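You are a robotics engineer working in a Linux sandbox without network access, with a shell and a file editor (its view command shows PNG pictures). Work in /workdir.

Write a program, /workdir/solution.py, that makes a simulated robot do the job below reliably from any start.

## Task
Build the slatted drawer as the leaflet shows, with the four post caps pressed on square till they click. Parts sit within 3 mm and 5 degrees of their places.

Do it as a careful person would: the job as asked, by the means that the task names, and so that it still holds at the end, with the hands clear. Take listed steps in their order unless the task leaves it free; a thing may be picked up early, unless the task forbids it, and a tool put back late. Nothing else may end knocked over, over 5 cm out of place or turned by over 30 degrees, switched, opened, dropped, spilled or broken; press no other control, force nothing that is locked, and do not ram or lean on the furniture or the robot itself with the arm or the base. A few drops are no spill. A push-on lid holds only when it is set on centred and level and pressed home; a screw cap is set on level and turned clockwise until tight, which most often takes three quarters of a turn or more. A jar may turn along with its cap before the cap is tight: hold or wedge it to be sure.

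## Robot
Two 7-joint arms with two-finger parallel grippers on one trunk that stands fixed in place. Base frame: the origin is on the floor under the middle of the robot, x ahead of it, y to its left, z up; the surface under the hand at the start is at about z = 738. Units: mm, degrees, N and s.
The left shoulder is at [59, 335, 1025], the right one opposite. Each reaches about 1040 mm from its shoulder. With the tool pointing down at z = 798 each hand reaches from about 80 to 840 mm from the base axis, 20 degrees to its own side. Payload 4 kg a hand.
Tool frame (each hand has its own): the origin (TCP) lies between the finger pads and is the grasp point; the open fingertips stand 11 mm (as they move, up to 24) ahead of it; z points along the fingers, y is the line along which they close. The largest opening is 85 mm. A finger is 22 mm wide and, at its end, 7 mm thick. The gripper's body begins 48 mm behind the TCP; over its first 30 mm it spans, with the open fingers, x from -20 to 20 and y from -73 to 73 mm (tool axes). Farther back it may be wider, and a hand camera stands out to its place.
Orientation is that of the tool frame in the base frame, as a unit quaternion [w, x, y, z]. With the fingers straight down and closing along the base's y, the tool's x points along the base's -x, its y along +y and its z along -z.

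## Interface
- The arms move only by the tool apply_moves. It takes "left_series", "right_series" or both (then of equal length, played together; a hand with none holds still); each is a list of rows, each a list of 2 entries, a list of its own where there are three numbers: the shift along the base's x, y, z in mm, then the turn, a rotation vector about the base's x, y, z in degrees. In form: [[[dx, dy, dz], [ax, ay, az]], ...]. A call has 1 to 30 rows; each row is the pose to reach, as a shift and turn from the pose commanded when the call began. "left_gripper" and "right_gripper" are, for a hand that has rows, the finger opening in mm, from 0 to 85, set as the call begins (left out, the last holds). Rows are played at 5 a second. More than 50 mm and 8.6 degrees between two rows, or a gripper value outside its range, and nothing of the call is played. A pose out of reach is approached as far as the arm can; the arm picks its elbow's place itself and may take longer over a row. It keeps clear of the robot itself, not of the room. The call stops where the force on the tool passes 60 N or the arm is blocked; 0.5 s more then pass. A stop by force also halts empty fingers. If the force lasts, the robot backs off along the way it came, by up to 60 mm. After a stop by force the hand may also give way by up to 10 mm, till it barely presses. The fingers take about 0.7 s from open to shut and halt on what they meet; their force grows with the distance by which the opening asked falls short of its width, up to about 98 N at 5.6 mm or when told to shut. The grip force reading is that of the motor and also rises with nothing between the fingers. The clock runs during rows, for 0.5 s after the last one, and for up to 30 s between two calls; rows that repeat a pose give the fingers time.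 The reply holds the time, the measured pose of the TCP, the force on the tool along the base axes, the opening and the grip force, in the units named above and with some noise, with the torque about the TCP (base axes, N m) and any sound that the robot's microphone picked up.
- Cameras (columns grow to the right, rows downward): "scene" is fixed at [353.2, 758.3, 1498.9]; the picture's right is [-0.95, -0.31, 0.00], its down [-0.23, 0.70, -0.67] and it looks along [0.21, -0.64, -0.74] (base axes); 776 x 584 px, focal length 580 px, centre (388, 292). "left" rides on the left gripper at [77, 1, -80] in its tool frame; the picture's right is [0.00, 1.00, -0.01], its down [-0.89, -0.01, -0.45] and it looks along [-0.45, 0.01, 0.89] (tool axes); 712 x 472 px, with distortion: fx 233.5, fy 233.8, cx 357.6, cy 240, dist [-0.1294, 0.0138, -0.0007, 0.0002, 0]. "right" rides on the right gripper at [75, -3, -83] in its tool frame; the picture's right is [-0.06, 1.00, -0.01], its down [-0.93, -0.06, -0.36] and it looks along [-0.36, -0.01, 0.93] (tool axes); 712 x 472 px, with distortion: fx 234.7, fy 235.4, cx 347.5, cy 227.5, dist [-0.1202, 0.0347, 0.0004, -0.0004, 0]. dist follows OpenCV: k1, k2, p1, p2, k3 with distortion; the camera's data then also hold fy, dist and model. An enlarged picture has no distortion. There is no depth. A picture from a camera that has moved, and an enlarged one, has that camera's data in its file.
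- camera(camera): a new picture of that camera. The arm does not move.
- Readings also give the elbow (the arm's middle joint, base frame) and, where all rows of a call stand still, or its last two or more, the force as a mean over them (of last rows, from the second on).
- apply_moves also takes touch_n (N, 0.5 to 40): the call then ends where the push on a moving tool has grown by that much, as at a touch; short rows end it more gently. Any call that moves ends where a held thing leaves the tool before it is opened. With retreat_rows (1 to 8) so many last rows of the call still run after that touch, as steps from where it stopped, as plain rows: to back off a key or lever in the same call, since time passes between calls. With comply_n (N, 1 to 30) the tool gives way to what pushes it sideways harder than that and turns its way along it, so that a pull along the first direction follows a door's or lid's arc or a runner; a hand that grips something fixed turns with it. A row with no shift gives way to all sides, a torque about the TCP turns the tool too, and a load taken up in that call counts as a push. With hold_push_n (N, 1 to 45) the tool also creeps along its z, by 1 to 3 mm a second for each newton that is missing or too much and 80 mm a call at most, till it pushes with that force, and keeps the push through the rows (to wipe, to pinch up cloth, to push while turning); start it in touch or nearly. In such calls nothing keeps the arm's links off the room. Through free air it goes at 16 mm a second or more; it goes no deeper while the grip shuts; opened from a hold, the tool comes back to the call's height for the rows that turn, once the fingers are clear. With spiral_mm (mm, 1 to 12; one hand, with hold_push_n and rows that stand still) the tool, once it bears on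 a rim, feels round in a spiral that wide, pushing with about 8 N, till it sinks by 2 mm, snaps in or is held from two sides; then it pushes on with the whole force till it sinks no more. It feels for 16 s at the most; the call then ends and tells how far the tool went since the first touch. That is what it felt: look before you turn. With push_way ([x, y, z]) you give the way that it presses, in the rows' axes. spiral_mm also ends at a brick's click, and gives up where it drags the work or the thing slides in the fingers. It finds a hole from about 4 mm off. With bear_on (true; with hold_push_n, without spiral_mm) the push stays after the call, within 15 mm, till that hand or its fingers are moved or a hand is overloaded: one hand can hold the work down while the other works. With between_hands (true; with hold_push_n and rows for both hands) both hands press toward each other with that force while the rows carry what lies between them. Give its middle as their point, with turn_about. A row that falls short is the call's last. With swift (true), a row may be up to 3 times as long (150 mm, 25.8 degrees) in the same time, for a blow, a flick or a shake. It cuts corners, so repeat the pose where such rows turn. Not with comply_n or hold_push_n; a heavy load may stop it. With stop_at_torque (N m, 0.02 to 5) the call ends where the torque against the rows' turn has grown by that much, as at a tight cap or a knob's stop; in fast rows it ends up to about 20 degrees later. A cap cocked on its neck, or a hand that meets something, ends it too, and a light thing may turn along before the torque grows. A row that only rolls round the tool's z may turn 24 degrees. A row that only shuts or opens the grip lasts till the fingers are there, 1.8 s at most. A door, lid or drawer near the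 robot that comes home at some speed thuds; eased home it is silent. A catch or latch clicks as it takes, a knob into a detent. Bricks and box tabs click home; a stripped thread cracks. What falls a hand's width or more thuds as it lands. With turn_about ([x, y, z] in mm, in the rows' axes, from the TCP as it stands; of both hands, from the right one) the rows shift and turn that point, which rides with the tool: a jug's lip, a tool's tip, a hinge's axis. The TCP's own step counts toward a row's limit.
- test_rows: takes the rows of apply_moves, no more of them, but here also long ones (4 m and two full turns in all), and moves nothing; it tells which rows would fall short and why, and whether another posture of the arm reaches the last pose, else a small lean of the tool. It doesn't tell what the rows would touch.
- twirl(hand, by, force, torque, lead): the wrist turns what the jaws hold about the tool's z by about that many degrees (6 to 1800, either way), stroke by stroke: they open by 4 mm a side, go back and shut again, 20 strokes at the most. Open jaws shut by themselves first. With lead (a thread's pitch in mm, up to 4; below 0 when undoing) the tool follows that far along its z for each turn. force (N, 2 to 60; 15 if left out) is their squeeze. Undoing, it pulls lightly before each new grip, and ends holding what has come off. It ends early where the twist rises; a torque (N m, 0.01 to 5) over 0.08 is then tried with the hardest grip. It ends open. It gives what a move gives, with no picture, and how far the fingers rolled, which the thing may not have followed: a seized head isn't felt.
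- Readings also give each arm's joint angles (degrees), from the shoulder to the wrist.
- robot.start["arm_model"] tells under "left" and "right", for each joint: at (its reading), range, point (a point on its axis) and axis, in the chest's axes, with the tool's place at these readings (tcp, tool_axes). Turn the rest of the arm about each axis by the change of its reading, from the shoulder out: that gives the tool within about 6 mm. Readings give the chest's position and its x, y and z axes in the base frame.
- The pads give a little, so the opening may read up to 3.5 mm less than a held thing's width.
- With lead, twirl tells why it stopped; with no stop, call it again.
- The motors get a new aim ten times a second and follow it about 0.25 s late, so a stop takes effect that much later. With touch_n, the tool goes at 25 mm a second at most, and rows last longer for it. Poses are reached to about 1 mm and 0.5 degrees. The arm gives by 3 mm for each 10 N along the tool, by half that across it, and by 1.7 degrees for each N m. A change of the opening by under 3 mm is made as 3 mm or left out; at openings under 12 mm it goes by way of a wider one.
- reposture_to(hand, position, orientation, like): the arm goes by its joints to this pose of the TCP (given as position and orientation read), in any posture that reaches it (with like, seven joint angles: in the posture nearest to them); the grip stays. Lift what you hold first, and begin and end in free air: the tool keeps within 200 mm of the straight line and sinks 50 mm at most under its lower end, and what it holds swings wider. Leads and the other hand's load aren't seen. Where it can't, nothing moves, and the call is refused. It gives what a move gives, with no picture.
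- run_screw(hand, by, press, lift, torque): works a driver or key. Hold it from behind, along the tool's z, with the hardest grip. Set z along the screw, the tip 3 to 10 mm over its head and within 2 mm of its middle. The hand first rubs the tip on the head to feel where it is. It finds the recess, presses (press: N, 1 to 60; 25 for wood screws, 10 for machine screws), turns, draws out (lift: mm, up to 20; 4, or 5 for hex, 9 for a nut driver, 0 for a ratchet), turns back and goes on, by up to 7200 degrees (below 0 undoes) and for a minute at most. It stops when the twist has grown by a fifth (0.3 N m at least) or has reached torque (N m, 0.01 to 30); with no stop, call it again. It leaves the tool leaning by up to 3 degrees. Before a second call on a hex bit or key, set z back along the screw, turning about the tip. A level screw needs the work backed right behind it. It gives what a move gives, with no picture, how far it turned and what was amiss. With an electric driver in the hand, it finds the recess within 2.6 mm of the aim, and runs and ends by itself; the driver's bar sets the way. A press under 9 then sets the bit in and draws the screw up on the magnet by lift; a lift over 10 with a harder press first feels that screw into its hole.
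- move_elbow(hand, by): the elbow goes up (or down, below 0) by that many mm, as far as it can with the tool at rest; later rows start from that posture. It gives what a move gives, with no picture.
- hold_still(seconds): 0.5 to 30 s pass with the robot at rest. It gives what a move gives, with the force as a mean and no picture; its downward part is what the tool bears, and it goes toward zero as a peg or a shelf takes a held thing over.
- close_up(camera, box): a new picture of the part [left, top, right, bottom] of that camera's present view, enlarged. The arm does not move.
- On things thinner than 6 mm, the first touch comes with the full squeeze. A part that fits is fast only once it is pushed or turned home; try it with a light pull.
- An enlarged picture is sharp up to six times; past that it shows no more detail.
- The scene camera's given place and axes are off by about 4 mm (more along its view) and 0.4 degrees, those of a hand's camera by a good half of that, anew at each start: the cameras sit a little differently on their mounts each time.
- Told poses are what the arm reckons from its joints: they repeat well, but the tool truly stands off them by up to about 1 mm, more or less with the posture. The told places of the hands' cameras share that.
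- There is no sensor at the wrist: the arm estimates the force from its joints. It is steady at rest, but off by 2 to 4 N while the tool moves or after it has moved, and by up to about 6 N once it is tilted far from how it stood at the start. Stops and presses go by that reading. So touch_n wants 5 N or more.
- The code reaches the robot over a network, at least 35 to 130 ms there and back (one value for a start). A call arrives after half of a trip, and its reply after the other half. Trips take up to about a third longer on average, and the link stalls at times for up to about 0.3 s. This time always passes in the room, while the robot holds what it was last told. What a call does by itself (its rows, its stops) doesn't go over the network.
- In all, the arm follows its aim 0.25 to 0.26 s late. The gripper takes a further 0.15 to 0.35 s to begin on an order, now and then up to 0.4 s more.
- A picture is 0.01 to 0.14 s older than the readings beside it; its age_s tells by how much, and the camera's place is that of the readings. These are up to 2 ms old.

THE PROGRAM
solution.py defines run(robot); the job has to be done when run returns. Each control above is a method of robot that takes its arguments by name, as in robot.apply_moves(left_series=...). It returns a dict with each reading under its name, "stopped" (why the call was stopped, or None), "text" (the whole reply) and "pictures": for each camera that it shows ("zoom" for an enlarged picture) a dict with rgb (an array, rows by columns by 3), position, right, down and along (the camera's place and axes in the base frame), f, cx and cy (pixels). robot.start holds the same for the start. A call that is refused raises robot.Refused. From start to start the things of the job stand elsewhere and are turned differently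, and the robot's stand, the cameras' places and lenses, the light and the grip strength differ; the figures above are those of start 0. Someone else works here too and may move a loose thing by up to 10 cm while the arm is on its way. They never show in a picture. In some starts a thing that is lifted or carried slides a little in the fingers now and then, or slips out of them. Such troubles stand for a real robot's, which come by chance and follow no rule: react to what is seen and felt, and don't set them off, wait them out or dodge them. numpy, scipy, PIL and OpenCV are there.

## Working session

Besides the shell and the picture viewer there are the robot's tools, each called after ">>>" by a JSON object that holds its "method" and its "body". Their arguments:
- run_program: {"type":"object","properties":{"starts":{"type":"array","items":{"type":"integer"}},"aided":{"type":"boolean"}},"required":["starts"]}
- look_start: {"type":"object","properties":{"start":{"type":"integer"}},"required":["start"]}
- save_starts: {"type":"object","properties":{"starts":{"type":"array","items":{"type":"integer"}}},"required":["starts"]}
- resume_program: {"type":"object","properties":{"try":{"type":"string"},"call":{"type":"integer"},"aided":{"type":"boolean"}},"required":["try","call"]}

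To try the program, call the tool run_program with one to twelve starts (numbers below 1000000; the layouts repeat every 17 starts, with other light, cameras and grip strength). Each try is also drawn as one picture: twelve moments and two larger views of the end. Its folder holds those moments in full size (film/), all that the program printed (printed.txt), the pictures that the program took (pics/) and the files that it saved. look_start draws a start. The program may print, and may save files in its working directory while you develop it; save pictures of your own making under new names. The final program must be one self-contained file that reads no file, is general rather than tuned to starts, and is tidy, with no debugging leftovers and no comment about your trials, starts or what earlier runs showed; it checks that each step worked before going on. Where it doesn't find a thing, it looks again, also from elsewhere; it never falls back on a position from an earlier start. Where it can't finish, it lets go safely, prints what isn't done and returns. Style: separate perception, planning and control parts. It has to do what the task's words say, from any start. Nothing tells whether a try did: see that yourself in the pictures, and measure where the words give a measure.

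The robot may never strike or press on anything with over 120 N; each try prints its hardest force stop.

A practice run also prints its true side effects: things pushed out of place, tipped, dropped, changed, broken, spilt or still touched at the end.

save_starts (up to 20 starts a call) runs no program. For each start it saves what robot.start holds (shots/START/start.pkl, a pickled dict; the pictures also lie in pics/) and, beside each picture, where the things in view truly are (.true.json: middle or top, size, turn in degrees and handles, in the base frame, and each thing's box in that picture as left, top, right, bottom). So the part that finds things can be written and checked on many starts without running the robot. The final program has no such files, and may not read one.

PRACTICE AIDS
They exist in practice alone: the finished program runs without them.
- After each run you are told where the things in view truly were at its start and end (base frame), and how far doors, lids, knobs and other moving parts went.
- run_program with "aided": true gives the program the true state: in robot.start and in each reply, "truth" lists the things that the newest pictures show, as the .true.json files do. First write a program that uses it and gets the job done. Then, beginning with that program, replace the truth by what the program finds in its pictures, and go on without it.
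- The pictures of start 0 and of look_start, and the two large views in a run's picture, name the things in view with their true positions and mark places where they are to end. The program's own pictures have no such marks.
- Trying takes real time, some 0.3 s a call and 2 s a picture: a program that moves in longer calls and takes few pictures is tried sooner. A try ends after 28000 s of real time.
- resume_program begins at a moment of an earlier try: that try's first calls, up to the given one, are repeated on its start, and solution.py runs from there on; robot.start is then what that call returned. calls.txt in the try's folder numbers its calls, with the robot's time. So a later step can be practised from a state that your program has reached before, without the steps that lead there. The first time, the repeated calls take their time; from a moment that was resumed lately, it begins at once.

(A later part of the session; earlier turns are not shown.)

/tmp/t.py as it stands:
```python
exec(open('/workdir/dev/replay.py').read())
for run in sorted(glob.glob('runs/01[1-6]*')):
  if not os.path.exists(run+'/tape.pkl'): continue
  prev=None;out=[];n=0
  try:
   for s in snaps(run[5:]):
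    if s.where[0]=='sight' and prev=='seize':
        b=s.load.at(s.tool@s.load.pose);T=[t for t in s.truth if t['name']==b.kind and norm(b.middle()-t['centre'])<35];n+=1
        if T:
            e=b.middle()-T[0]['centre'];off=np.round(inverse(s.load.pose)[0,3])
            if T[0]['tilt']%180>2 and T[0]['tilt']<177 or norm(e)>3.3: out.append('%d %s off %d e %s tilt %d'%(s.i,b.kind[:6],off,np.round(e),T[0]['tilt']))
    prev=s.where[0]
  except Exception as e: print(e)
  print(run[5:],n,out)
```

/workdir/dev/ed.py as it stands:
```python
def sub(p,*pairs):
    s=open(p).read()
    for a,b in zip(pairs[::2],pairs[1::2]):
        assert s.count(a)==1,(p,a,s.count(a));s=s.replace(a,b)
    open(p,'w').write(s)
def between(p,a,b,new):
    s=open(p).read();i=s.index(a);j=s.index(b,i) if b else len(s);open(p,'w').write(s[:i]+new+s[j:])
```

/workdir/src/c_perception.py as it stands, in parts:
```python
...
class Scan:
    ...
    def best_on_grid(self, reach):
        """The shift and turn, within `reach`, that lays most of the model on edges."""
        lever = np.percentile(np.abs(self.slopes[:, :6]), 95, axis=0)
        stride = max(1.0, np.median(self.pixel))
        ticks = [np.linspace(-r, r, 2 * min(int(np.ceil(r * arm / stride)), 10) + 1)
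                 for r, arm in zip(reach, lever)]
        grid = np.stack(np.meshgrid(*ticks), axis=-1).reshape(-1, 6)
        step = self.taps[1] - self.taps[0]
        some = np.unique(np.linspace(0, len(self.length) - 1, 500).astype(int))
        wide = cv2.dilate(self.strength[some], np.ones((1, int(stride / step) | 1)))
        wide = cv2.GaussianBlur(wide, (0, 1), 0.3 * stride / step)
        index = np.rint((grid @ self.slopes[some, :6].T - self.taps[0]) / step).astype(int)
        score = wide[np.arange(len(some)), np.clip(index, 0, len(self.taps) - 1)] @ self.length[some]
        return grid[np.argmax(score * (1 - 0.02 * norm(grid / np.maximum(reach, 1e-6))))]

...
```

>>> {"method": "run_program", "body": {"starts": [2,5,6,7,8,9,10,11,12,13,14,16], "aided": true}}

```text
start 2: the program ran to its end; ended at 1270 s after 659 calls; force stops 0; side effects: none; picture: runs/017_start2/film.png
truly, at the start (base frame, mm): drawer bottom middle [443.0, 229.0, 745.0], turned -73.0 degrees; corner post middle [592.0, 51.0, 802.0], turned 178.0 degrees; corner post middle [594.0, -11.0, 802.0], turned 6.0 degrees; corner post middle [597.0, -73.0, 802.0], turned 2.0 degrees; corner post middle [599.0, -135.0, 802.0], turned 92.0 degrees; long slat middle [313.0, 510.0, 772.0], turned 89.0 degrees; long slat middle [350.0, 510.0, 772.0], turned 89.0 degrees; long slat middle [386.0, 509.0, 772.0], turned 89.0 degrees; long slat middle [422.0, 509.0, 772.0], turned 89.0 degrees; short slat middle [542.0, 537.0, 772.0], turned -47.0 degrees; short slat middle [568.0, 562.0, 772.0], turned 134.0 degrees; short slat middle [594.0, 588.0, 772.0], turned 134.0 degrees; short slat middle [621.0, 613.0, 772.0], turned 134.0 degrees; divider middle [647.0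, 638.0, 799.0], turned 134.0 degrees; post cap middle [660.0, 174.0, 742.0], turned 105.0 degrees; post cap middle [747.0, -44.0, 742.0], turned -153.0 degrees
truly, at the end (base frame, mm): drawer bottom middle [445.0, 230.0, 745.0], turned -72.0 degrees; corner post middle [336.0, 325.0, 800.0], turned -73.0 degrees; corner post middle [480.0, 371.0, 800.0], turned -163.0 degrees; corner post middle [554.0, 135.0, 800.0], turned 108.0 degrees; corner post middle [411.0, 90.0, 800.0], turned 18.0 degrees; long slat middle [517.0, 253.0, 827.0], turned -73.0 degrees; long slat middle [373.0, 207.0, 827.0], turned -72.0 degrees; long slat middle [518.0, 253.0, 778.0], turned -72.0 degrees; long slat middle [374.0, 207.0, 778.0], turned -72.0 degrees; short slat middle [483.0, 113.0, 778.0], turned 17.0 degrees; short slat middle [409.0, 348.0, 778.0], turned -162.0 degrees; short slat middle [408.0, 348.0, 827.0], turned -162.0 degrees; short slat middle [482.0, 112.0, 827.0], turned -162.0 degrees; divider middle [520.0, 503.0, 759.0], turned 134.0 degrees; post cap middle [660.0, 174.0, 742.0], turned 105.0 degrees; post cap middle [747.0, -44.0, 742.0], turned -153.0 degrees
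Not done: no divider can be taken to its place. Not in place: 1 x divider, 4 x post cap

start 5: the program ran to its end; ended at 619 s after 342 calls; force stops 0; side effects: sd long is still touched; picture: runs/017_start5/film.png
truly, at the start (base frame, mm): drawer bottom middle [519.0, 167.0, 739.0], turned -83.0 degrees; corner post middle [518.0, -40.0, 792.0], turned 4.0 degrees; corner post middle [522.0, -97.0, 792.0], turned -80.0 degrees; corner post middle [526.0, -155.0, 792.0], turned -82.0 degrees; corner post middle [530.0, -212.0, 792.0], turned 7.0 degrees; long slat middle [354.0, 484.0, 765.0], turned 74.0 degrees; long slat middle [386.0, 475.0, 765.0], turned 74.0 degrees; long slat middle [419.0, 466.0, 765.0], turned 74.0 degrees; long slat middle [451.0, 457.0, 765.0], turned 74.0 degrees; short slat middle [555.0, 473.0, 765.0], turned 85.0 degrees; short slat middle [589.0, 471.0, 765.0], turned 86.0 degrees; short slat middle [622.0, 469.0, 765.0], turned 86.0 degrees; short slat middle [656.0, 467.0, 765.0], turned 86.0 degrees; divider middle [689.0, 465.0, 789.0], turned 86.0 degrees; post cap middle [513.0, -294.0, 737.0], turned -134.0 degrees; post cap middle [682.0, 111.0, 737.0], turned -88.0 degrees
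truly, at the end (base frame, mm): drawer bottom middle [520.0, 167.0, 739.0], turned -84.0 degrees; corner post middle [576.0, 288.0, 790.0], turned -173.0 degrees; corner post middle [438.0, 272.0, 790.0], turned -84.0 degrees; corner post middle [601.0, 62.0, 790.0], turned 97.0 degrees; corner post middle [463.0, 46.0, 790.0], turned 7.0 degrees; long slat middle [354.0, 484.0, 765.0], turned 74.0 degrees; long slat middle [386.0, 475.0, 765.0], turned 74.0 degrees; long slat middle [440.0, -511.0, 1046.0], turned 90.0 degrees; long slat middle [451.0, 457.0, 765.0], turned 74.0 degrees; short slat middle [555.0, 473.0, 765.0], turned 85.0 degrees; short slat middle [589.0, 471.0, 765.0], turned 86.0 degrees; short slat middle [622.0, 469.0, 765.0], turned 86.0 degrees; short slat middle [656.0, 467.0, 765.0], turned 86.0 degrees; divider middle [689.0, 465.0, 789.0], turned 86.0 degrees; post cap middle [513.0, -294.0, 737.0], turned -134.0 degrees; post cap middle [682.0, 111.0, 737.0], turned -88.0 degrees
Not done: the left hand did not get where it was sent. Not in place: 1 x divider, 4 x long slat, 4 x short slat, 4 x post cap

start 6: the program ran to its end; ended at 545 s after 367 calls; force stops 0; side effects: none; picture: runs/017_start6/film.png
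truly, at the start (base frame, mm): drawer bottom middle [582.0, -73.0, 757.0], turned 170.0 degrees; corner post middle [490.0, -246.0, 809.0], turned -32.0 degrees; corner post middle [461.0, -293.0, 809.0], turned -122.0 degrees; corner post middle [431.0, -340.0, 809.0], turned -116.0 degrees; corner post middle [402.0, -387.0, 809.0], turned -126.0 degrees; long slat middle [375.0, 209.0, 782.0], turned 78.0 degrees; long slat middle [407.0, 202.0, 782.0], turned 78.0 degrees; long slat middle [439.0, 195.0, 782.0], turned 78.0 degrees; long slat middle [476.0, 210.0, 782.0], turned 78.0 degrees; short slat middle [590.0, 227.0, 782.0], turned 105.0 degrees; short slat middle [622.0, 235.0, 782.0], turned 105.0 degrees; short slat middle [653.0, 244.0, 782.0], turned 105.0 degrees; short slat middle [685.0, 252.0, 782.0], turned 105.0 degrees; divider middle [716.0, 261.0, 806.0], turned 105.0 degrees; post cap middle [301.0, -437.0, 756.0], turned -114.0 degrees; post cap middle [318.0, -77.0, 756.0], turned -170.0 degrees
truly, at the end (base frame, mm): drawer bottom middle [582.0, -73.0, 757.0], turned 170.0 degrees; corner post middle [619.0, -186.0, 803.0], turned 46.0 degrees; corner post middle [485.0, 13.0, 807.0], turned -100.0 degrees; corner post middle [431.0, -340.0, 809.0], turned -116.0 degrees; corner post middle [461.0, -119.0, 807.0], turned -10.0 degrees; long slat middle [375.0, 209.0, 782.0], turned 78.0 degrees; long slat middle [407.0, 202.0, 782.0], turned 78.0 degrees; long slat middle [439.0, 195.0, 782.0], turned 78.0 degrees; long slat middle [476.0, 210.0, 782.0], turned 78.0 degrees; short slat middle [590.0, 227.0, 782.0], turned 105.0 degrees; short slat middle [622.0, 235.0, 782.0], turned 105.0 degrees; short slat middle [653.0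, 244.0, 782.0], turned 105.0 degrees; short slat middle [685.0, 252.0, 782.0], turned 105.0 degrees; divider middle [716.0, 261.0, 806.0], turned 105.0 degrees; post cap middle [301.0, -437.0, 756.0], turned -114.0 degrees; post cap middle [318.0, -77.0, 756.0], turned -170.0 degrees
Not done: no corner post can be taken to its place. Not in place: 2 x corner post, 1 x divider, 4 x long slat, 4 x short slat, 4 x post cap

start 7: the program ran to its end; ended at 1214 s after 614 calls; force stops 0; side effects: none; picture: runs/017_start7/film.png
truly, at the start (base frame, mm): drawer bottom middle [564.0, 72.0, 753.0], turned 97.0 degrees; corner post middle [568.0, -106.0, 803.0], turned -7.0 degrees; corner post middle [558.0, -159.0, 803.0], turned -101.0 degrees; corner post middle [547.0, -213.0, 803.0], turned -103.0 degrees; corner post middle [537.0, -266.0, 803.0], turned -105.0 degrees; long slat middle [483.0, 373.0, 777.0], turned 68.0 degrees; long slat middle [512.0, 361.0, 777.0], turned 68.0 degrees; long slat middle [542.0, 349.0, 777.0], turned 68.0 degrees; long slat middle [572.0, 337.0, 777.0], turned 68.0 degrees; short slat middle [676.0, 318.0, 777.0], turned -66.0 degrees; short slat middle [705.0, 331.0, 777.0], turned 114.0 degrees; short slat middle [734.0, 344.0, 777.0], turned 114.0 degrees; short slat middle [763.0, 357.0, 777.0], turned 114.0 degrees; divider middle [792.0, 371.0, 800.0], turned -66.0 degrees; post cap middle [411.0, -118.0, 751.0], turned -154.0 degrees; post cap middle [327.0, -92.0, 751.0], turned -93.0 degrees
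truly, at the end (base frame, mm): drawer bottom middle [563.0, 71.0, 753.0], turned 97.0 degrees; corner post middle [615.0, 187.0, 801.0], turned -173.0 degrees; corner post middle [484.0, 170.0, 801.0], turned -83.0 degrees; corner post middle [642.0, -28.0, 801.0], turned 97.0 degrees; corner post middle [511.0, -45.0, 801.0], turned 7.0 degrees; long slat middle [498.0, 63.0, 825.0], turned -83.0 degrees; long slat middle [629.0, 79.0, 782.0], turned -83.0 degrees; long slat middle [629.0, 80.0, 825.0], turned -83.0 degrees; long slat middle [498.0, 62.0, 782.0], turned -83.0 degrees; short slat middle [550.0, 179.0, 782.0], turned 7.0 degrees; short slat middle [577.0, -37.0, 782.0], turned -173.0 degrees; short slat middle [550.0, 179.0, 825.0], turned -173.0 degrees; short slat middle [576.0, -37.0, 825.0], turned -173.0 degrees; divider middle [563.0, 71.0, 791.0], turned 7.0 degrees; post cap middle [615.0, 187.0, 853.0], turned -83.0 degrees; post cap middle [484.0, 170.0, 853.0], turned 8.0 degrees
The drawer is built, and all four caps have clicked.

start 8: the program ran to its end; ended at 1759 s after 902 calls; force stops 0; side effects: none; picture: runs/017_start8/film.png
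truly, at the start (base frame, mm): drawer bottom middle [435.0, 106.0, 740.0], turned -180.0 degrees; corner post middle [478.0, -82.0, 794.0], turned 40.0 degrees; corner post middle [516.0, -127.0, 794.0], turned 135.0 degrees; corner post middle [554.0, -172.0, 794.0], turned 37.0 degrees; corner post middle [591.0, -217.0, 794.0], turned 134.0 degrees; long slat middle [308.0, 368.0, 766.0], turned 66.0 degrees; long slat middle [340.0, 354.0, 766.0], turned 66.0 degrees; long slat middle [372.0, 340.0, 766.0], turned 66.0 degrees; long slat middle [403.0, 327.0, 766.0], turned 66.0 degrees; short slat middle [515.0, 356.0, 766.0], turned 68.0 degrees; short slat middle [547.0, 343.0, 766.0], turned 68.0 degrees; short slat middle [578.0, 330.0, 766.0], turned 68.0 degrees; short slat middle [610.0, 317.0, 766.0], turned 68.0 degrees; divider middle [642.0, 304.0, 791.0], turned 68.0 degrees; post cap middle [407.0, -115.0, 738.0], turned -108.0 degrees; post cap middle [313.0, -217.0, 738.0], turned -90.0 degrees
truly, at the end (base frame, mm): drawer bottom middle [434.0, 105.0, 740.0], turned -180.0 degrees; corner post middle [550.0, 176.0, 792.0], turned -180.0 degrees; corner post middle [551.0, 35.0, 792.0], turned 90.0 degrees; corner post middle [317.0, 34.0, 792.0], turned 0.0 degrees; corner post middle [317.0, 176.0, 792.0], turned -90.0 degrees; long slat middle [434.0, 176.0, 817.0], turned 0.0 degrees; long slat middle [434.0, 34.0, 817.0], turned 0.0 degrees; long slat middle [434.0, 176.0, 772.0], turned 0.0 degrees; long slat middle [435.0, 34.0, 772.0], turned 0.0 degrees; short slat middle [551.0, 105.0, 772.0], turned -90.0 degrees; short slat middle [317.0, 105.0, 772.0], turned -90.0 degrees; short slat middle [551.0, 106.0, 817.0], turned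 -90.0 degrees; short slat middle [317.0, 105.0, 817.0], turned -90.0 degrees; divider middle [434.0, 105.0, 781.0], turned -90.0 degrees; post cap middle [550.0, 176.0, 848.0], turned 0.0 degrees; post cap middle [317.0, 34.0, 848.0], turned -90.0 degrees
Not done: no post cap can be taken to its place. Not in place: 1 x post cap

start 9: the program ran to its end; ended at 1167 s after 601 calls; force stops 0; side effects: sd long is still touched; picture: runs/017_start9/film.png
truly, at the start (base frame, mm): drawer bottom middle [572.0, 83.0, 746.0], turned -96.0 degrees; corner post middle [604.0, -214.0, 798.0], turned 127.0 degrees; corner post middle [637.0, -259.0, 798.0], turned 34.0 degrees; corner post middle [670.0, -305.0, 798.0], turned 121.0 degrees; corner post middle [704.0, -351.0, 798.0], turned 132.0 degrees; long slat middle [409.0, 439.0, 771.0], turned 81.0 degrees; long slat middle [442.0, 434.0, 771.0], turned 81.0 degrees; long slat middle [475.0, 429.0, 771.0], turned 81.0 degrees; long slat middle [508.0, 424.0, 771.0], turned 81.0 degrees; short slat middle [612.0, 401.0, 771.0], turned 77.0 degrees; short slat middle [644.0, 394.0, 771.0], turned 77.0 degrees; short slat middle [677.0, 386.0, 771.0], turned -104.0 degrees; short slat middle [709.0, 379.0, 771.0], turned 77.0 degrees; divider middle [741.0, 372.0, 795.0], turned 77.0 degrees; post cap middle [678.0, -19.0, 744.0], turned -102.0 degrees; post cap middle [440.0, -238.0, 744.0], turned 63.0 degrees
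truly, at the end (base frame, mm): drawer bottom middle [574.0, 83.0, 746.0], turned -96.0 degrees; corner post middle [653.0, 188.0, 796.0], turned 174.0 degrees; corner post middle [631.0, -35.0, 796.0], turned 84.0 degrees; corner post middle [495.0, -21.0, 796.0], turned -7.0 degrees; corner post middle [517.0, 202.0, 796.0], turned -96.0 degrees; long slat middle [642.0, 76.0, 821.0], turned 85.0 degrees; long slat middle [506.0, 90.0, 777.0], turned -96.0 degrees; long slat middle [642.0, 76.0, 777.0], turned 84.0 degrees; long slat middle [440.0, 484.0, 1042.0], turned -90.0 degrees; short slat middle [562.0, -28.0, 777.0], turned 174.0 degrees; short slat middle [585.0, 195.0, 777.0], turned 174.0 degrees; short slat middle [676.0, 386.0, 771.0], turned -103.0 degrees; short slat middle [709.0, 379.0, 771.0], turned 77.0 degrees; divider middle [575.0, 446.0, 757.0], turned 75.0 degrees; post cap middle [678.0, -19.0, 744.0], turned -102.0 degrees; post cap middle [440.0, -238.0, 744.0], turned 63.0 degrees
Not done: the right hand did not get where it was sent. Not in place: 1 x divider, 1 x long slat, 2 x short slat, 4 x post cap

start 10: the program ran to its end; ended at 610 s after 357 calls; force stops 0; side effects: sd short is still touched; picture: runs/017_start10/film.png
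truly, at the start (base frame, mm): drawer bottom middle [583.0, 39.0, 746.0], turned -102.0 degrees; corner post middle [639.0, -201.0, 796.0], turned -20.0 degrees; corner post middle [625.0, -254.0, 796.0], turned -15.0 degrees; corner post middle [611.0, -306.0, 796.0], turned 159.0 degrees; corner post middle [596.0, -359.0, 796.0], turned -111.0 degrees; long slat middle [382.0, 342.0, 770.0], turned 82.0 degrees; long slat middle [414.0, 338.0, 770.0], turned 82.0 degrees; long slat middle [446.0, 333.0, 770.0], turned 82.0 degrees; long slat middle [477.0, 329.0, 770.0], turned 82.0 degrees; short slat middle [600.0, 335.0, 770.0], turned 97.0 degrees; short slat middle [632.0, 339.0, 770.0], turned 97.0 degrees; short slat middle [664.0, 343.0, 770.0], turned 97.0 degrees; short slat middle [695.0, 346.0, 770.0], turned 97.0 degrees; divider middle [727.0, 350.0, 793.0], turned 97.0 degrees; post cap middle [434.0, 76.0, 744.0], turned -145.0 degrees; post cap middle [739.0, -440.0, 744.0], turned 173.0 degrees
truly, at the end (base frame, mm): drawer bottom middle [582.0, 38.0, 746.0], turned -102.0 degrees; corner post middle [495.0, -54.0, 794.0], turned -12.0 degrees; corner post middle [541.0, 157.0, 794.0], turned -102.0 degrees; corner post middle [670.0, 129.0, 794.0], turned 169.0 degrees; corner post middle [624.0, -82.0, 794.0], turned 78.0 degrees; long slat middle [382.0, 342.0, 770.0], turned 82.0 degrees; long slat middle [414.0, 338.0, 770.0], turned 82.0 degrees; long slat middle [518.0, 53.0, 776.0], turned 78.0 degrees; long slat middle [477.0, 329.0, 770.0], turned 82.0 degrees; short slat middle [600.0, 335.0, 770.0], turned 97.0 degrees; short slat middle [441.0, 535.0, 1049.0], turned 90.0 degrees; short slat middle [663.0, 343.0, 770.0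], turned 97.0 degrees; short slat middle [695.0, 346.0, 770.0], turned 97.0 degrees; divider middle [727.0, 350.0, 793.0], turned 97.0 degrees; post cap middle [434.0, 76.0, 744.0], turned -145.0 degrees; post cap middle [739.0, -440.0, 744.0], turned 173.0 degrees
Not done: the right hand did not get where it was sent. Not in place: 1 x divider, 3 x long slat, 4 x short slat, 4 x post cap

start 11: the program ran to its end; ended at 868 s after 383 calls; force stops 0; side effects: sd long is still touched; picture: runs/017_start11/film.png
truly, at the start (base frame, mm): drawer bottom middle [535.0, 277.0, 757.0], turned 4.0 degrees; corner post middle [704.0, 62.0, 810.0], turned -116.0 degrees; corner post middle [682.0, 7.0, 810.0], turned 66.0 degrees; corner post middle [660.0, -47.0, 810.0], turned -22.0 degrees; corner post middle [638.0, -101.0, 810.0], turned 68.0 degrees; long slat middle [287.0, 513.0, 782.0], turned 88.0 degrees; long slat middle [321.0, 511.0, 782.0], turned 88.0 degrees; long slat middle [356.0, 510.0, 782.0], turned 88.0 degrees; long slat middle [390.0, 509.0, 782.0], turned 88.0 degrees; short slat middle [534.0, 452.0, 782.0], turned 106.0 degrees; short slat middle [567.0, 462.0, 782.0], turned 106.0 degrees; short slat middle [600.0, 471.0, 782.0], turned 106.0 degrees; short slat middle [633.0, 480.0, 782.0], turned 106.0 degrees; divider middle [665.0, 490.0, 807.0], turned 106.0 degrees; post cap middle [360.0, 83.0, 755.0], turned 159.0 degrees; post cap middle [415.0, -148.0, 755.0], turned 89.0 degrees
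truly, at the end (base frame, mm): drawer bottom middle [536.0, 276.0, 757.0], turned 4.0 degrees; corner post middle [647.0, 355.0, 808.0], turned -176.0 degrees; corner post middle [656.0, 214.0, 808.0], turned 94.0 degrees; corner post middle [416.0, 338.0, 808.0], turned -85.0 degrees; corner post middle [425.0, 198.0, 808.0], turned 3.0 degrees; long slat middle [287.0, 513.0, 782.0], turned 88.0 degrees; long slat middle [321.0, 512.0, 782.0], turned 87.0 degrees; long slat middle [440.0, 520.0, 1049.0], turned 90.0 degrees; long slat middle [379.0, 491.0, 780.0], turned 68.0 degrees; short slat middle [534.0, 452.0, 782.0], turned 106.0 degrees; short slat middle [567.0, 462.0, 782.0], turned 106.0 degrees; short slat middle [600.0, 471.0, 782.0], turned 106.0 degrees; short slat middle [633.0, 480.0, 782.0], turned 106.0 degrees; divider middle [665.0, 490.0, 807.0], turned 106.0 degrees; post cap middle [360.0, 83.0, 755.0], turned 159.0 degrees; post cap middle [415.0, -148.0, 755.0], turned 89.0 degrees
Not done: the right hand did not get where it was sent. Not in place: 1 x divider, 4 x long slat, 4 x short slat, 4 x post cap

start 12: the program did not end by itself; ended at 48 s after 36 calls; force stops 0; side effects: none; picture: runs/017_start12/film.png
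truly, at the start (base frame, mm): drawer bottom middle [448.0, 116.0, 750.0], turned -5.0 degrees; corner post middle [532.0, -189.0, 801.0], turned -10.0 degrees; corner post middle [522.0, -245.0, 801.0], turned -100.0 degrees; corner post middle [512.0, -300.0, 801.0], turned -106.0 degrees; corner post middle [502.0, -355.0, 801.0], turned 83.0 degrees; long slat middle [426.0, 353.0, 774.0], turned 115.0 degrees; long slat middle [455.0, 367.0, 774.0], turned 115.0 degrees; long slat middle [485.0, 381.0, 774.0], turned 115.0 degrees; long slat middle [515.0, 395.0, 774.0], turned 115.0 degrees; short slat middle [613.0, 349.0, 774.0], turned 105.0 degrees; short slat middle [645.0, 357.0, 774.0], turned 105.0 degrees; short slat middle [677.0, 366.0, 774.0], turned 105.0 degrees; short slat middle [708.0, 374.0, 774.0], turned 105.0 degrees; divider middle [740.0, 383.0, 799.0], turned 105.0 degrees; post cap middle [512.0, -436.0, 748.0], turned -17.0 degrees; post cap middle [403.0, -69.0, 748.0], turned -146.0 degrees
truly, at the end (base frame, mm): drawer bottom middle [448.0, 116.0, 750.0], turned -5.0 degrees; corner post middle [532.0, -189.0, 801.0], turned -10.0 degrees; corner post middle [522.0, -245.0, 801.0], turned -100.0 degrees; corner post middle [512.0, -300.0, 801.0], turned -106.0 degrees; corner post middle [502.0, -355.0, 801.0], turned 83.0 degrees; long slat middle [426.0, 353.0, 774.0], turned 115.0 degrees; long slat middle [455.0, 367.0, 774.0], turned 115.0 degrees; long slat middle [485.0, 381.0, 774.0], turned 115.0 degrees; long slat middle [515.0, 395.0, 774.0], turned 115.0 degrees; short slat middle [613.0, 349.0, 774.0], turned 105.0 degrees; short slat middle [645.0, 357.0, 774.0], turned 105.0 degrees; short slat middle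 [677.0, 366.0, 774.0], turned 105.0 degrees; short slat middle [708.0, 374.0, 774.0], turned 105.0 degrees; divider middle [740.0, 383.0, 799.0], turned 105.0 degrees; post cap middle [512.0, -436.0, 748.0], turned -17.0 degrees; post cap middle [403.0, -69.0, 748.0], turned -146.0 degrees

start 13: the program ran to its end; ended at 1272 s after 626 calls; force stops 0; side effects: none; picture: runs/017_start13/film.png
truly, at the start (base frame, mm): drawer bottom middle [593.0, -23.0, 758.0], turned 71.0 degrees; corner post middle [566.0, -225.0, 809.0], turned -27.0 degrees; corner post middle [544.0, -276.0, 809.0], turned 162.0 degrees; corner post middle [522.0, -326.0, 809.0], turned -20.0 degrees; corner post middle [500.0, -377.0, 809.0], turned 152.0 degrees; long slat middle [507.0, 300.0, 782.0], turned 78.0 degrees; long slat middle [539.0, 293.0, 782.0], turned -101.0 degrees; long slat middle [570.0, 287.0, 782.0], turned 78.0 degrees; long slat middle [602.0, 280.0, 782.0], turned 78.0 degrees; short slat middle [732.0, 251.0, 782.0], turned -101.0 degrees; short slat middle [764.0, 245.0, 782.0], turned 79.0 degrees; short slat middle [795.0, 239.0, 782.0], turned 79.0 degrees; short slat middle [827.0, 232.0, 782.0], turned 79.0 degrees; divider middle [859.0, 226.0, 806.0], turned 79.0 degrees; post cap middle [658.0, -217.0, 756.0], turned -154.0 degrees; post cap middle [487.0, -449.0, 756.0], turned -122.0 degrees
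truly, at the end (base frame, mm): drawer bottom middle [593.0, -22.0, 758.0], turned 71.0 degrees; corner post middle [494.0, -104.0, 807.0], turned -19.0 degrees; corner post middle [566.0, 103.0, 807.0], turned -109.0 degrees; corner post middle [620.0, -148.0, 807.0], turned 71.0 degrees; corner post middle [692.0, 59.0, 807.0], turned 161.0 degrees; long slat middle [656.0, -44.0, 788.0], turned 71.0 degrees; long slat middle [656.0, -44.0, 831.0], turned -109.0 degrees; long slat middle [530.0, -1.0, 831.0], turned 70.0 degrees; long slat middle [530.0, 0.0, 788.0], turned 71.0 degrees; short slat middle [557.0, -126.0, 788.0], turned 161.0 degrees; short slat middle [629.0, 81.0, 788.0], turned -19.0 degrees; short slat middle [557.0, -126.0, 831.0], turned -19.0 degrees; short slat middle [629.0, 81.0, 831.0], turned -19.0 degrees; divider middle [592.0, -22.0, 796.0], turned -19.0 degrees; post cap middle [494.0, -104.0, 859.0], turned -19.0 degrees; post cap middle [620.0, -148.0, 859.0], turned -109.0 degrees
The drawer is built, and all four caps have clicked.

start 14: the program ran to its end; ended at 1169 s after 602 calls; force stops 0; side effects: none; picture: runs/017_start14/film.png
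truly, at the start (base frame, mm): drawer bottom middle [553.0, 96.0, 740.0], turned -108.0 degrees; corner post middle [598.0, -159.0, 789.0], turned 137.0 degrees; corner post middle [566.0, -202.0, 789.0], turned -127.0 degrees; corner post middle [533.0, -246.0, 789.0], turned 141.0 degrees; corner post middle [501.0, -289.0, 789.0], turned -37.0 degrees; long slat middle [347.0, 337.0, 763.0], turned 104.0 degrees; long slat middle [378.0, 345.0, 763.0], turned 104.0 degrees; long slat middle [408.0, 353.0, 763.0], turned 104.0 degrees; long slat middle [439.0, 360.0, 763.0], turned 104.0 degrees; short slat middle [543.0, 326.0, 763.0], turned -80.0 degrees; short slat middle [574.0, 331.0, 763.0], turned 100.0 degrees; short slat middle [605.0, 336.0, 763.0], turned -80.0 degrees; short slat middle [636.0, 341.0, 763.0], turned 100.0 degrees; divider middle [670.0, 330.0, 787.0], turned 101.0 degrees; post cap middle [388.0, 154.0, 738.0], turned -131.0 degrees; post cap middle [416.0, -326.0, 738.0], turned 125.0 degrees
truly, at the end (base frame, mm): drawer bottom middle [555.0, 95.0, 740.0], turned -108.0 degrees; corner post middle [651.0, 176.0, 787.0], turned 162.0 degrees; corner post middle [527.0, 217.0, 787.0], turned -109.0 degrees; corner post middle [459.0, 14.0, 787.0], turned -19.0 degrees; corner post middle [583.0, -27.0, 787.0], turned 71.0 degrees; long slat middle [494.0, 116.0, 811.0], turned 71.0 degrees; long slat middle [617.0, 75.0, 811.0], turned 72.0 degrees; long slat middle [493.0, 116.0, 769.0], turned 71.0 degrees; long slat middle [617.0, 75.0, 769.0], turned 72.0 degrees; short slat middle [590.0, 197.0, 769.0], turned -18.0 degrees; short slat middle [521.0, -6.0, 769.0], turned 162.0 degrees; short slat middle [590.0, 196.0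, 811.0], turned -18.0 degrees; short slat middle [522.0, -6.0, 811.0], turned 162.0 degrees; divider middle [555.0, 95.0, 777.0], turned 162.0 degrees; post cap middle [459.0, 14.0, 839.0], turned -108.0 degrees; post cap middle [583.0, -27.0, 839.0], turned 72.0 degrees
The drawer is built, and all four caps have clicked.

start 16: the program ran to its end; ended at 876 s after 528 calls; force stops 0; side effects: none; picture: runs/017_start16/film.png
truly, at the start (base frame, mm): drawer bottom middle [526.0, 36.0, 752.0], turned -95.0 degrees; corner post middle [545.0, -175.0, 808.0], turned -14.0 degrees; corner post middle [527.0, -234.0, 808.0], turned -112.0 degrees; corner post middle [510.0, -293.0, 808.0], turned -112.0 degrees; corner post middle [492.0, -352.0, 808.0], turned 160.0 degrees; long slat middle [409.0, 344.0, 779.0], turned 86.0 degrees; long slat middle [445.0, 342.0, 779.0], turned 86.0 degrees; long slat middle [481.0, 340.0, 779.0], turned 86.0 degrees; long slat middle [517.0, 338.0, 779.0], turned 86.0 degrees; short slat middle [570.0, 287.0, 779.0], turned 83.0 degrees; short slat middle [605.0, 283.0, 779.0], turned 83.0 degrees; short slat middle [641.0, 278.0, 779.0], turned 83.0 degrees; short slat middle [677.0, 274.0, 779.0], turned 83.0 degrees; divider middle [712.0, 270.0, 806.0], turned 83.0 degrees; post cap middle [328.0, -95.0, 750.0], turned -98.0 degrees; post cap middle [322.0, 26.0, 750.0], turned 57.0 degrees
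truly, at the end (base frame, mm): drawer bottom middle [527.0, 38.0, 752.0], turned -95.0 degrees; corner post middle [611.0, 153.0, 806.0], turned 175.0 degrees; corner post middle [463.0, 166.0, 806.0], turned -95.0 degrees; corner post middle [442.0, -77.0, 806.0], turned -4.0 degrees; corner post middle [590.0, -90.0, 806.0], turned 85.0 degrees; long slat middle [601.0, 32.0, 785.0], turned 85.0 degrees; long slat middle [452.0, 45.0, 785.0], turned 85.0 degrees; long slat middle [479.0, 340.0, 779.0], turned 87.0 degrees; long slat middle [504.0, 339.0, 782.0], turned 87.0 degrees; short slat middle [517.0, -83.0, 785.0], turned 175.0 degrees; short slat middle [537.0, 160.0, 785.0], turned 175.0 degrees; short slat middle [538.0, 160.0, 833.0], turned 175.0 degrees; short slat middle [516.0, -82.0, 833.0], turned 175.0 degrees; divider middle [569.0, 287.0, 806.0], turned 83.0 degrees; post cap middle [328.0, -95.0, 750.0], turned -98.0 degrees; post cap middle [322.0, 26.0, 750.0], turned 57.0 degrees
Not done: no long slat can be taken to its place. Not in place: 1 x divider, 2 x long slat, 4 x post cap
```

```bash
cd /workdir && for k in 2 5 6 8 9 10 11 12 16; do r=runs/017_start$k; echo "== $k"; grep -E "TROUBLE|!|Error|REFUSED|HANDOVER|admit|pick up" $r/log.txt | grep -vE "heard: (snap|thud)$|reposture_to $" | head -14 | cut -c1-200; done; tail -3 runs/017_start12/log.txt; cat runs/017_start12/printed.txt | tail -5
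```

```text
== 2
101  211.2 TROUBLE INDUCED fall of a corner post at 5/14
145  283.1   admit corner post 0.9 72 err(0.6 -0.4 -0.1, 80.0 tilt 71)
145  283.1   pick up corner post left 1.8 legs 1 width 28 lean 18 77
153  304.7 HANDOVER corner post left [520.  23. 960.] 90
255  525.3 TROUBLE INDUCED fall of a short slat at 6/16
299  596.1   admit short slat 0.96 0 err(-0.2 0.4 -0.1, -0.3 tilt 0)
299  596.1   pick up short slat left 8.9 legs 0 width 9 lean 20 16
341  689.2 TROUBLE INDUCED fall of a divider at 5/11
385  757.5   admit divider 0.92 118 err(0.0 -0.1 -0.7, -0.6 tilt 116)
437  875.3 TROUBLE no divider can be taken to its place
480  944.6   admit divider 0.94 116 err(-0.2 0.5 -0.9, -0.5 tilt 116)
480  944.6 TROUBLE no divider can be taken to its place
524 1023.5   admit divider 0.91 116 err(-0.3 0.2 -1.0, -0.5 tilt 116)
524 1023.5 TROUBLE no divider can be taken to its place
== 5
125  261.2 TROUBLE INDUCED fall of a long slat at 16/26
169  343.1   admit long slat 0.75 83 err(12.9 -0.0 0.0, 0.4 tilt 89)
169  343.1   pick up long slat right 1.2 legs 1 width 37 lean 10 141
180  382.3    ! apply_moves left hand out of reach, approached as far as the arm can: row 12 (row 12: the arm would meet the other arm; short by 21.0 mm and 4.0 degrees)
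181  383.1    ! apply_moves left hand out of reach, approached as far as the arm can: row 1 (row 1: the arm would meet the other arm; short by 12.0 mm and 2.0 degrees)
181  383.1 TROUBLE the left hand did not get where it was sent
218  435.9    ! apply_moves left hand out of reach, approached as far as the arm can: row 12 (row 12: the arm would meet the other arm; short by 21.0 mm and 4.0 degrees)
219  436.7    ! apply_moves left hand out of reach, approached as far as the arm can: row 1 (row 1: the arm would meet the other arm; short by 12.0 mm and 2.0 degrees)
219  436.7 TROUBLE the left hand did not get where it was sent
257  489.8    ! apply_moves left hand out of reach, approached as far as the arm can: row 12 (row 12: the arm would meet the other arm; short by 21.0 mm and 4.0 degrees)
258  490.6    ! apply_moves left hand out of reach, approached as far as the arm can: row 1 (row 1: the arm would meet the other arm; short by 12.0 mm and 2.0 degrees)
258  490.6 TROUBLE the left hand did not get where it was sent
295  543.0    ! apply_moves left hand out of reach, approached as far as the arm can: row 12 (row 12: the arm would meet the other arm; short by 21.0 mm and 4.0 degrees)
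296  543.8    ! apply_moves left hand out of reach, approached as far as the arm can: row 1 (row 1: the arm would meet the other arm; short by 12.0 mm and 2.0 degrees)
== 6
 65  127.7    ! apply_moves heard: thud / stopped in row 15 (right hand): the held thing left the tool; the commanded pose is now the measured one
 66  128.9 TROUBLE a corner post slipped out of the right hand
123  213.8 TROUBLE INDUCED fall of a corner post at 12/22
166  281.0   admit corner post 0.92 90 err(0.3 -0.0 -1.1, -0.2 tilt 90)
166  281.0   pick up corner post left 3.6 legs 1 width 25 lean 0 66
175  305.6 HANDOVER corner post left [531.  21. 979.] 90
194  343.2 TROUBLE no corner post can be taken to its place
228  379.9 TROUBLE no corner post can be taken to its place
262  418.8 TROUBLE no corner post can be taken to its place
296  458.2 TROUBLE no corner post can be taken to its place
332  500.8 TROUBLE no corner post can be taken to its place
366  539.8 TROUBLE no corner post can be taken to its place
== 8
110  226.4 TROUBLE INDUCED fall of a corner post at 7/15
153  304.8   admit corner post 0.92 89 err(-0.2 -0.7 0.2, 11.2 tilt 90)
153  304.8   pick up corner post left 1.7 legs 1 width 26 lean 3 73
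162  329.0 HANDOVER corner post left [520.  10. 971.] 90
260  540.4 TROUBLE INDUCED fall of a divider at 6/10
304  616.3   admit divider 0.94 90 err(-0.6 0.8 -0.3, -0.6 tilt 90)
304  616.3   pick up divider left 8.8 legs 1 width 76 lean 15 4
312  635.6    ! apply_moves stopped in row 5 (left hand): the held thing left the tool; the commanded pose is now the measured one
312  635.6 TROUBLE a divider slipped out of the left hand
357  711.6   admit divider 0.94 91 err(-0.8 0.2 0.0, 0.3 tilt 90)
357  711.6   pick up divider left 7.6 legs 1 width 76 lean 1 12
368  739.4 HANDOVER divider left [ 661.   -6. 1028.] 90
385  789.9 TROUBLE a divider is not where it was thought to be
427  861.0   admit divider 0.99 90 err(0.5 -0.1 0.4, 0.2 tilt 90)
== 9
 94  188.0 TROUBLE INDUCED fall of a corner post at 2/24
137  265.9   admit corner post 0.94 90 err(0.1 -0.6 -0.7, 90.4 tilt 90)
137  265.9   pick up corner post right 0.7 legs 1 width 25 lean 0 13
145  285.1 HANDOVER corner post right [531. -21. 967.] 90
185  374.1    ! apply_moves heard: thud / stopped in row 17 (left hand): the held thing left the tool; the commanded pose is now the measured one
186  375.4 TROUBLE a short slat slipped out of the left hand
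230  452.6   admit short slat 0.9 0 err(0.4 -0.4 -2.1, -0.1 tilt 0)
230  452.6   pick up short slat left 1.0 legs 0 width 8 lean 0 54
303  621.3 TROUBLE INDUCED fall of a divider at 5/10
348  696.8   admit divider 0.88 115 err(-0.9 -0.9 -0.3, -0.0 tilt 112)
370  751.2    ! apply_moves heard: thud, thud
371  753.9 TROUBLE INDUCED fall of a long slat at 3/13
415  828.7   admit divider 0.88 115 err(-1.1 -0.9 -0.3, 0.2 tilt 112)
424  870.1   admit long slat 0.97 90 err(0.1 -0.3 -1.4, 0.0 tilt 90)
== 10
135  265.4 TROUBLE INDUCED fall of a short slat at 5/15
180  340.0   admit short slat 0.92 90 err(0.4 0.5 0.4, -0.5 tilt 90)
180  340.0   pick up short slat left 1.4 legs 1 width 35 lean 0 12
190  367.0    ! apply_moves right hand out of reach, approached as far as the arm can: row 12 (row 12: the arm would meet the other arm; short by 20.0 mm and 3.0 degrees)
191  367.8    ! apply_moves right hand out of reach, approached as far as the arm can: row 1 (row 1: the arm would meet the other arm; short by 12.0 mm and 2.0 degrees)
191  367.8 TROUBLE the right hand did not get where it was sent
230  424.3    ! apply_moves right hand out of reach, approached as far as the arm can: row 12 (row 12: the arm would meet the other arm; short by 20.0 mm and 3.0 degrees)
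231  425.1    ! apply_moves right hand out of reach, approached as far as the arm can: row 1 (row 1: the arm would meet the other arm; short by 11.0 mm and 2.0 degrees)
231  425.1 TROUBLE the right hand did not get where it was sent
270  479.3    ! apply_moves right hand out of reach, approached as far as the arm can: row 12 (row 12: the arm would meet the other arm; short by 21.0 mm and 4.0 degrees)
271  480.1    ! apply_moves right hand out of reach, approached as far as the arm can: row 1 (row 1: the arm would meet the other arm; short by 12.0 mm and 2.0 degrees)
271  480.1 TROUBLE the right hand did not get where it was sent
309  534.0    ! apply_moves right hand out of reach, approached as far as the arm can: row 12 (row 12: the arm would meet the other arm; short by 21.0 mm and 4.0 degrees)
310  534.8    ! apply_moves right hand out of reach, approached as far as the arm can: row 1 (row 1: the arm would meet the other arm; short by 12.0 mm and 2.0 degrees)
== 11
123  233.6 TROUBLE INDUCED fall of a long slat at 4/16
167  316.5   admit long slat 0.82 90 err(0.4 -0.2 -0.3, -0.3 tilt 90)
176  364.0   admit long slat 0.86 90 err(-0.1 -0.1 -0.1, 0.4 tilt 90)
176  364.0   pick up long slat right 7.4 legs 1 width 37 lean 15 4
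189  409.1 TROUBLE the left hand did not get where it was sent
227  467.9 HANDOVER long slat right [564.  15. 936.] 90
245  522.4 TROUBLE a long slat is not where it was thought to be
287  597.4   admit long slat 0.97 90 err(-0.6 0.2 -0.3, -0.4 tilt 90)
296  645.1   admit long slat 0.87 90 err(-0.1 -0.1 0.4, 0.2 tilt 90)
296  645.1   pick up long slat left 0.4 legs 1 width 37 lean 0 244
307  680.4    ! apply_moves right hand out of reach, approached as far as the arm can: row 12 (row 12: the arm would meet the other arm; short by 19.0 mm and 3.0 degrees)
308  681.1    ! apply_moves right hand out of reach, approached as far as the arm can: row 1 (row 1: the arm would meet the other arm; short by 11.0 mm and 2.0 degrees)
308  681.1 TROUBLE the right hand did not get where it was sent
310  686.6    ! apply_moves stopped in row 8 (left hand): the held thing left the tool; the commanded pose is now the measured one
== 12
== 16
107  205.0    ! apply_moves stopped in row 5 (right hand): the held thing left the tool; the commanded pose is now the measured one
108  206.3 TROUBLE a corner post slipped out of the right hand
151  283.2   admit corner post 0.92 90 err(-0.6 0.4 0.4, -0.3 tilt 90)
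151  283.2   pick up corner post left 1.2 legs 1 width 27 lean 0 43
161  309.3 HANDOVER corner post left [633.  36. 966.] 90
219  438.6 TROUBLE INDUCED fall of a long slat at 2/13
292  563.9 TROUBLE INDUCED fall of a divider at 7/11
355  665.7 TROUBLE no long slat can be taken to its place
389  706.6 TROUBLE no long slat can be taken to its place
423  747.1 TROUBLE no long slat can be taken to its place
457  785.2 TROUBLE no long slat can be taken to its place
493  830.8 TROUBLE no long slat can be taken to its place
527  871.1 TROUBLE no long slat can be taken to its place
  2   10.2    ! reposture_to 
```

```bash
cd /workdir && ls -la --time-style=full-iso runs/017_start12 runs/017_start13 | cut -c24-; cat runs/017_start12/log.txt; tail -4 runs/017_start12/calls.txt | cut -c1-200; cat runs/017_start12/printed.txt; free -m; df -h /workdir /tmp | cat; du -sh runs; cat /sys/fs/cgroup/memory.max /sys/fs/cgroup/memory.events /sys/fs/cgroup/memory.peak 2>/dev/null; dmesg 2>/dev/null | tail -5; head -8 runs/017_start13/log.txt | cut -c1-150
```

```text
nt     4096 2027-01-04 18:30:17.037489186 +0000 .
nt     4096 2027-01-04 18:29:19.773487093 +0000 ..
nt      735 1970-01-01 00:00:00.000000000 +0000 calls.txt
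nt     4096 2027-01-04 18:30:16.709489174 +0000 film
nt  1327438 1970-01-01 00:00:00.000000000 +0000 film.png
nt       30 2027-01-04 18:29:20.713487128 +0000 log.txt
nt     4096 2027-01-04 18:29:57.430203914 +0000 pics
nt        0 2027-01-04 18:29:14.664069144 +0000 printed.txt
nt   123577 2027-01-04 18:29:14.358884962 +0000 solution.py
nt 10094354 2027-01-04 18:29:57.517488473 +0000 tape.pkl



nt     4096 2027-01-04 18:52:54.721538808 +0000 .
nt     4096 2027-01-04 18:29:19.773487093 +0000 ..
nt    14434 1970-01-01 00:00:00.000000000 +0000 calls.txt
nt     4096 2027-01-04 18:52:54.677538807 +0000 film
nt  1679423 1970-01-01 00:00:00.000000000 +0000 film.png
nt    42359 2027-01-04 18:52:34.433538067 +0000 log.txt
nt    16384 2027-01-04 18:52:29.027193753 +0000 pics
nt       53 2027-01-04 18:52:34.433538067 +0000 printed.txt
nt   123577 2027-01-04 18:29:18.650945276 +0000 solution.py
nt 99651849 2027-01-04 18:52:34.431467001 +0000 tape.pkl
  2   10.2    ! reposture_to 
33 45.8 s apply_moves
34 45.9 s close_up
35 48.0 s apply_moves
36 48.1 s close_up
               total        used        free      shared  buff/cache   available
Mem:            3984         329        3474          13         415        3655
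Swap:              0           0           0
Filesystem      Size  Used Avail Use% Mounted on
/dev/vda        252G  8.6G   73G  11% /
/dev/vda        252G  8.6G   73G  11% /
7.0G	runs
  3   10.7    ! reposture_to 
 36   46.0 leaflet 0.85 [0.84 0.99 0.95 0.83 0.83] 0.97 60.2
 57   97.1 calibration start 0.9437 [593.2 -22.7 766.    0.    1.4   2.4   1.    2.5  -1.3   4.1] top 765.9
 57   97.1 calibration 0.9459 749.2 0.93 [0.6 1.6 0.0 | -0.2 0.2 -0.2] [1.5 -1.4 3.2 | -0.1 0.1 0.2] err(0.0 0.2 -0.8, 0.4 tilt 0) ['true 0.9512 [749.
 57   97.1 find corner post [ 566. -226.  854.] 70 0.79 0.78 [0.2 0.2]
 57   97.1 find corner post [ 566. -226.  854.] 160 0.73 0.72 [0.2 0.2]
 57   97.1 find corner post [ 566. -226.  854.] 250 0.9 0.9 [0.2 0.2]
 57   97.1 find corner post [ 566. -226.  854.] 340 0.95 0.94 [0.2 0.2]
```

```bash
cd /workdir && cat > /tmp/e.py <<'E'
exec(open('/workdir/dev/ed.py').read())
sub('src/c_perception.py','''        index = np.rint((grid @ self.slopes[some, :6].T - self.taps[0]) / step).astype(int)
        score = wide[np.arange(len(some)), np.clip(index, 0, len(self.taps) - 1)] @ self.length[some]
''','''        score = sum(length * strength.take(np.rint((grid @ slopes - self.taps[0]) / step).astype(int), mode="clip")
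                    for length, strength, slopes in zip(self.length[some], wide, self.slopes[some, :6]))
''')
E
python3 /tmp/e.py; time OMP_NUM_THREADS=1 python3 /tmp/t.py
```

```text
imports 94
tape 173
35 leaflet 266
57 find 392
tape ended
real	0m40.422s
user	0m39.839s
sys	0m0.930s
```

```bash
cd /workdir && f(){ awk -v a=$2 -v b=$3 '$1>=a && $1<=b && $1+0==$1' runs/$1/log.txt | grep -vE " find | hole | confirm | track |stock" | sed -E 's/side view \[[^]]*\]/side view/' | cut -c1-190; echo; }; f 017_start5 160 181; f 017_start11 158 245; f 017_start8 304 385; awk '$1>427 && $1+0==$1' runs/017_start8/log.txt | grep -E "TROUBLE|HANDOVER|admit|pick up|stray" | cut -c1-150 | head -14
```

```text
160  301.9   stray long slat 0.35 91 err(-1.1 0.2 -0.7, 0.5 tilt 89)
160  301.9   stray long slat 0.09 4 err(0.5 0.0 1.9, 0.1 tilt 0)
160  301.9   stray long slat 0.08 1 err(0.9 -0.2 1.3, 0.5 tilt 0)
169  343.1   stray long slat 0.19 82 err(12.8 0.0 0.1, 0.4 tilt 89)
169  343.1   level [0.75 0.6 ]
169  343.1   admit long slat 0.75 83 err(12.9 -0.0 0.0, 0.4 tilt 89)
169  343.1   pick up long slat right 1.2 legs 1 width 37 lean 10 141
174  368.6   close in long slat 0.83 [-3.3 -0.7 1.5 | -2.8 -0.5 -0.0] err(12.8 -0.4 1.6, 0.4 tilt 89) err(9.4 -0.1 3.2, 0.5 tilt 89) 
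177  374.4   gripped 36.8 36.5 31.0 [0.7, 1.1, -0.6]
180  382.3    ! apply_moves left hand out of reach, approached as far as the arm can: row 12 (row 12: the arm would meet the other arm; short by 21.0 mm and 4.0 degrees)
181  383.1    ! apply_moves left hand out of reach, approached as far as the arm can: row 1 (row 1: the arm would meet the other arm; short by 12.0 mm and 2.0 degrees)
181  383.1 TROUBLE the left hand did not get where it was sent

158  274.9   stray long slat 0.47 79 err(-0.4 0.5 1.7, -0.4 tilt 90)
158  274.9   stray long slat 0.22 92 err(-0.2 -0.6 -0.3, -0.1 tilt 90)
158  274.9   stray long slat 0.13 92 at(664 -27 765, -116)
167  316.5   stray long slat 0.35 90 err(0.6 -0.5 0.5, -0.3 tilt 90)
167  316.5   stray long slat 0.33 89 err(0.4 -1.0 0.6, 0.4 tilt 90)
167  316.5   level [0.83 0.82]
167  316.5   admit long slat 0.82 90 err(0.4 -0.2 -0.3, -0.3 tilt 90)
167  316.5   stray long slat 0.22 92 err(-0.2 -0.6 -0.3, -0.1 tilt 90)
167  316.5   stray long slat 0.08 91 at(663 -26 767, 67)
176  364.0   stray long slat 0.32 90 err(-0.1 -0.2 0.9, 0.3 tilt 90)
176  364.0   level [0.85 0.86]
176  364.0   admit long slat 0.86 90 err(-0.1 -0.1 -0.1, 0.4 tilt 90)
176  364.0   pick up long slat right 7.4 legs 1 width 37 lean 15 4
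182  392.4   close in long slat 1.0 [-2.3 0.1 0.7 | -0.0 0.9 0.0] err(-0.0 0.5 0.3, -0.3 tilt 90) err(-1.6 0.6 -0.2, -0.3 tilt 90) 
185  397.5   gripped 37.2 37.1 27.4 [-0.8, -0.4, 1.1]
189  409.1 TROUBLE the left hand did not get where it was sent
227  467.9   side view [-0.7 -3.6 0.7 | 0.0 -0.5 -2.7]
227  467.9   examine 0.0 [0.6 -0.3 0.2 | 0.0 0.0 0.0]  err(-1.3 2.7 6.7, 1.3 tilt 105)
227  467.9 HANDOVER long slat right [564.  15. 936.] 90
235  491.6   close in long slat 0.43 [0.5 7.8 -0.9 | 2.0 -0.0 0.7] err(-1.7 -3.9 -0.9, 4.4 tilt 125) err(-1.2 3.0 -1.8, 3.6 tilt 125) 
245  522.4 TROUBLE a long slat is not where it was thought to be

304  616.3   stray divider 0.37 90 err(-0.5 0.9 -0.3, -0.6 tilt 90)
304  616.3   level [0.94 0.47]
304  616.3   admit divider 0.94 90 err(-0.6 0.8 -0.3, -0.6 tilt 90)
304  616.3   pick up divider left 8.8 legs 1 width 76 lean 15 4
308  628.1   close in divider 1.0 [-0.6 -0.2 -0.7 | 0.1 0.4 -0.3] err(0.6 -0.8 0.1, -0.6 tilt 90) err(0.2 -0.8 -0.2, -0.4 tilt 90) 
311  634.1   gripped 75.8 75.6 30.7 [-0.6, 0.6, 1.6]
312  635.6    ! apply_moves stopped in row 5 (left hand): the held thing left the tool; the commanded pose is now the measured one
312  635.6 TROUBLE a divider slipped out of the left hand
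347  676.8   stray divider 0.37 92 err(-1.2 0.4 0.4, 0.4 tilt 90)
349  698.0    ! reposture_to 
357  711.6   stray divider 0.37 91 err(-0.7 0.4 -0.0, 0.4 tilt 90)
357  711.6   level [0.94 0.49]
357  711.6   admit divider 0.94 91 err(-0.8 0.2 0.0, 0.3 tilt 90)
357  711.6   pick up divider left 7.6 legs 1 width 76 lean 1 12
361  722.6   close in divider 0.99 [-0.3 0.0 -0.1 | 0.5 0.2 -0.1] err(-0.1 -0.8 -0.0, 0.3 tilt 90) err(-0.4 -0.7 0.1, 0.5 tilt 90) 
364  728.4   gripped 75.8 75.6 30.9 [0.7, 0.2, 3.2]
368  739.4   side view [0.8 0.9 0.5 | 1.0 -0.5 -1.2]
368  739.4   examine 0.0 [0.1 0.0 -0.5 | 0.0 0.0 0.0]  err(0.0 4.6 -1.1, -5.0 tilt 165)
368  739.4 HANDOVER divider left [ 661.   -6. 1028.] 90
375  759.1   close in divider 0.27 [-0.5 -0.9 -0.4 | -0.2 0.3 -0.2] err(-0.7 4.2 -1.3, 1.5 tilt 78) err(-0.9 3.5 -1.6, 1.9 tilt 78) 
385  789.9 TROUBLE a divider is not where it was thought to be

440  895.4 HANDOVER divider right [576. -17. 941.] 90
526 1093.0 TROUBLE a divider slipped out of the left hand
636 1282.4 TROUBLE INDUCED fall of a post cap at 15/21
671 1321.9   stray post cap 0.18 158 at(343 75 755, -114)
671 1321.9   stray post cap 0.08 45 at(217 364 751, 87)
671 1321.9   stray post cap 0.06 76 at(229 140 770, -14)
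671 1321.9   stray post cap 0.05 23 at(243 -1 740, 90)
671 1321.9   stray post cap 0.05 137 at(273 -322 790, 78)
671 1321.9   stray post cap 0.04 67 at(295 239 838, -85)
681 1351.4   stray post cap 0.06 170 at(344 74 755, -116)
681 1351.4   admit post cap 0.79 0 at(344 74 755, -117)
681 1351.4 TROUBLE no post cap can be taken to its place
715 1397.3   stray post cap 0.23 178 at(343 74 756, -26)
715 1397.3   stray post cap 0.14 50 at(220 29 744, 22)
```

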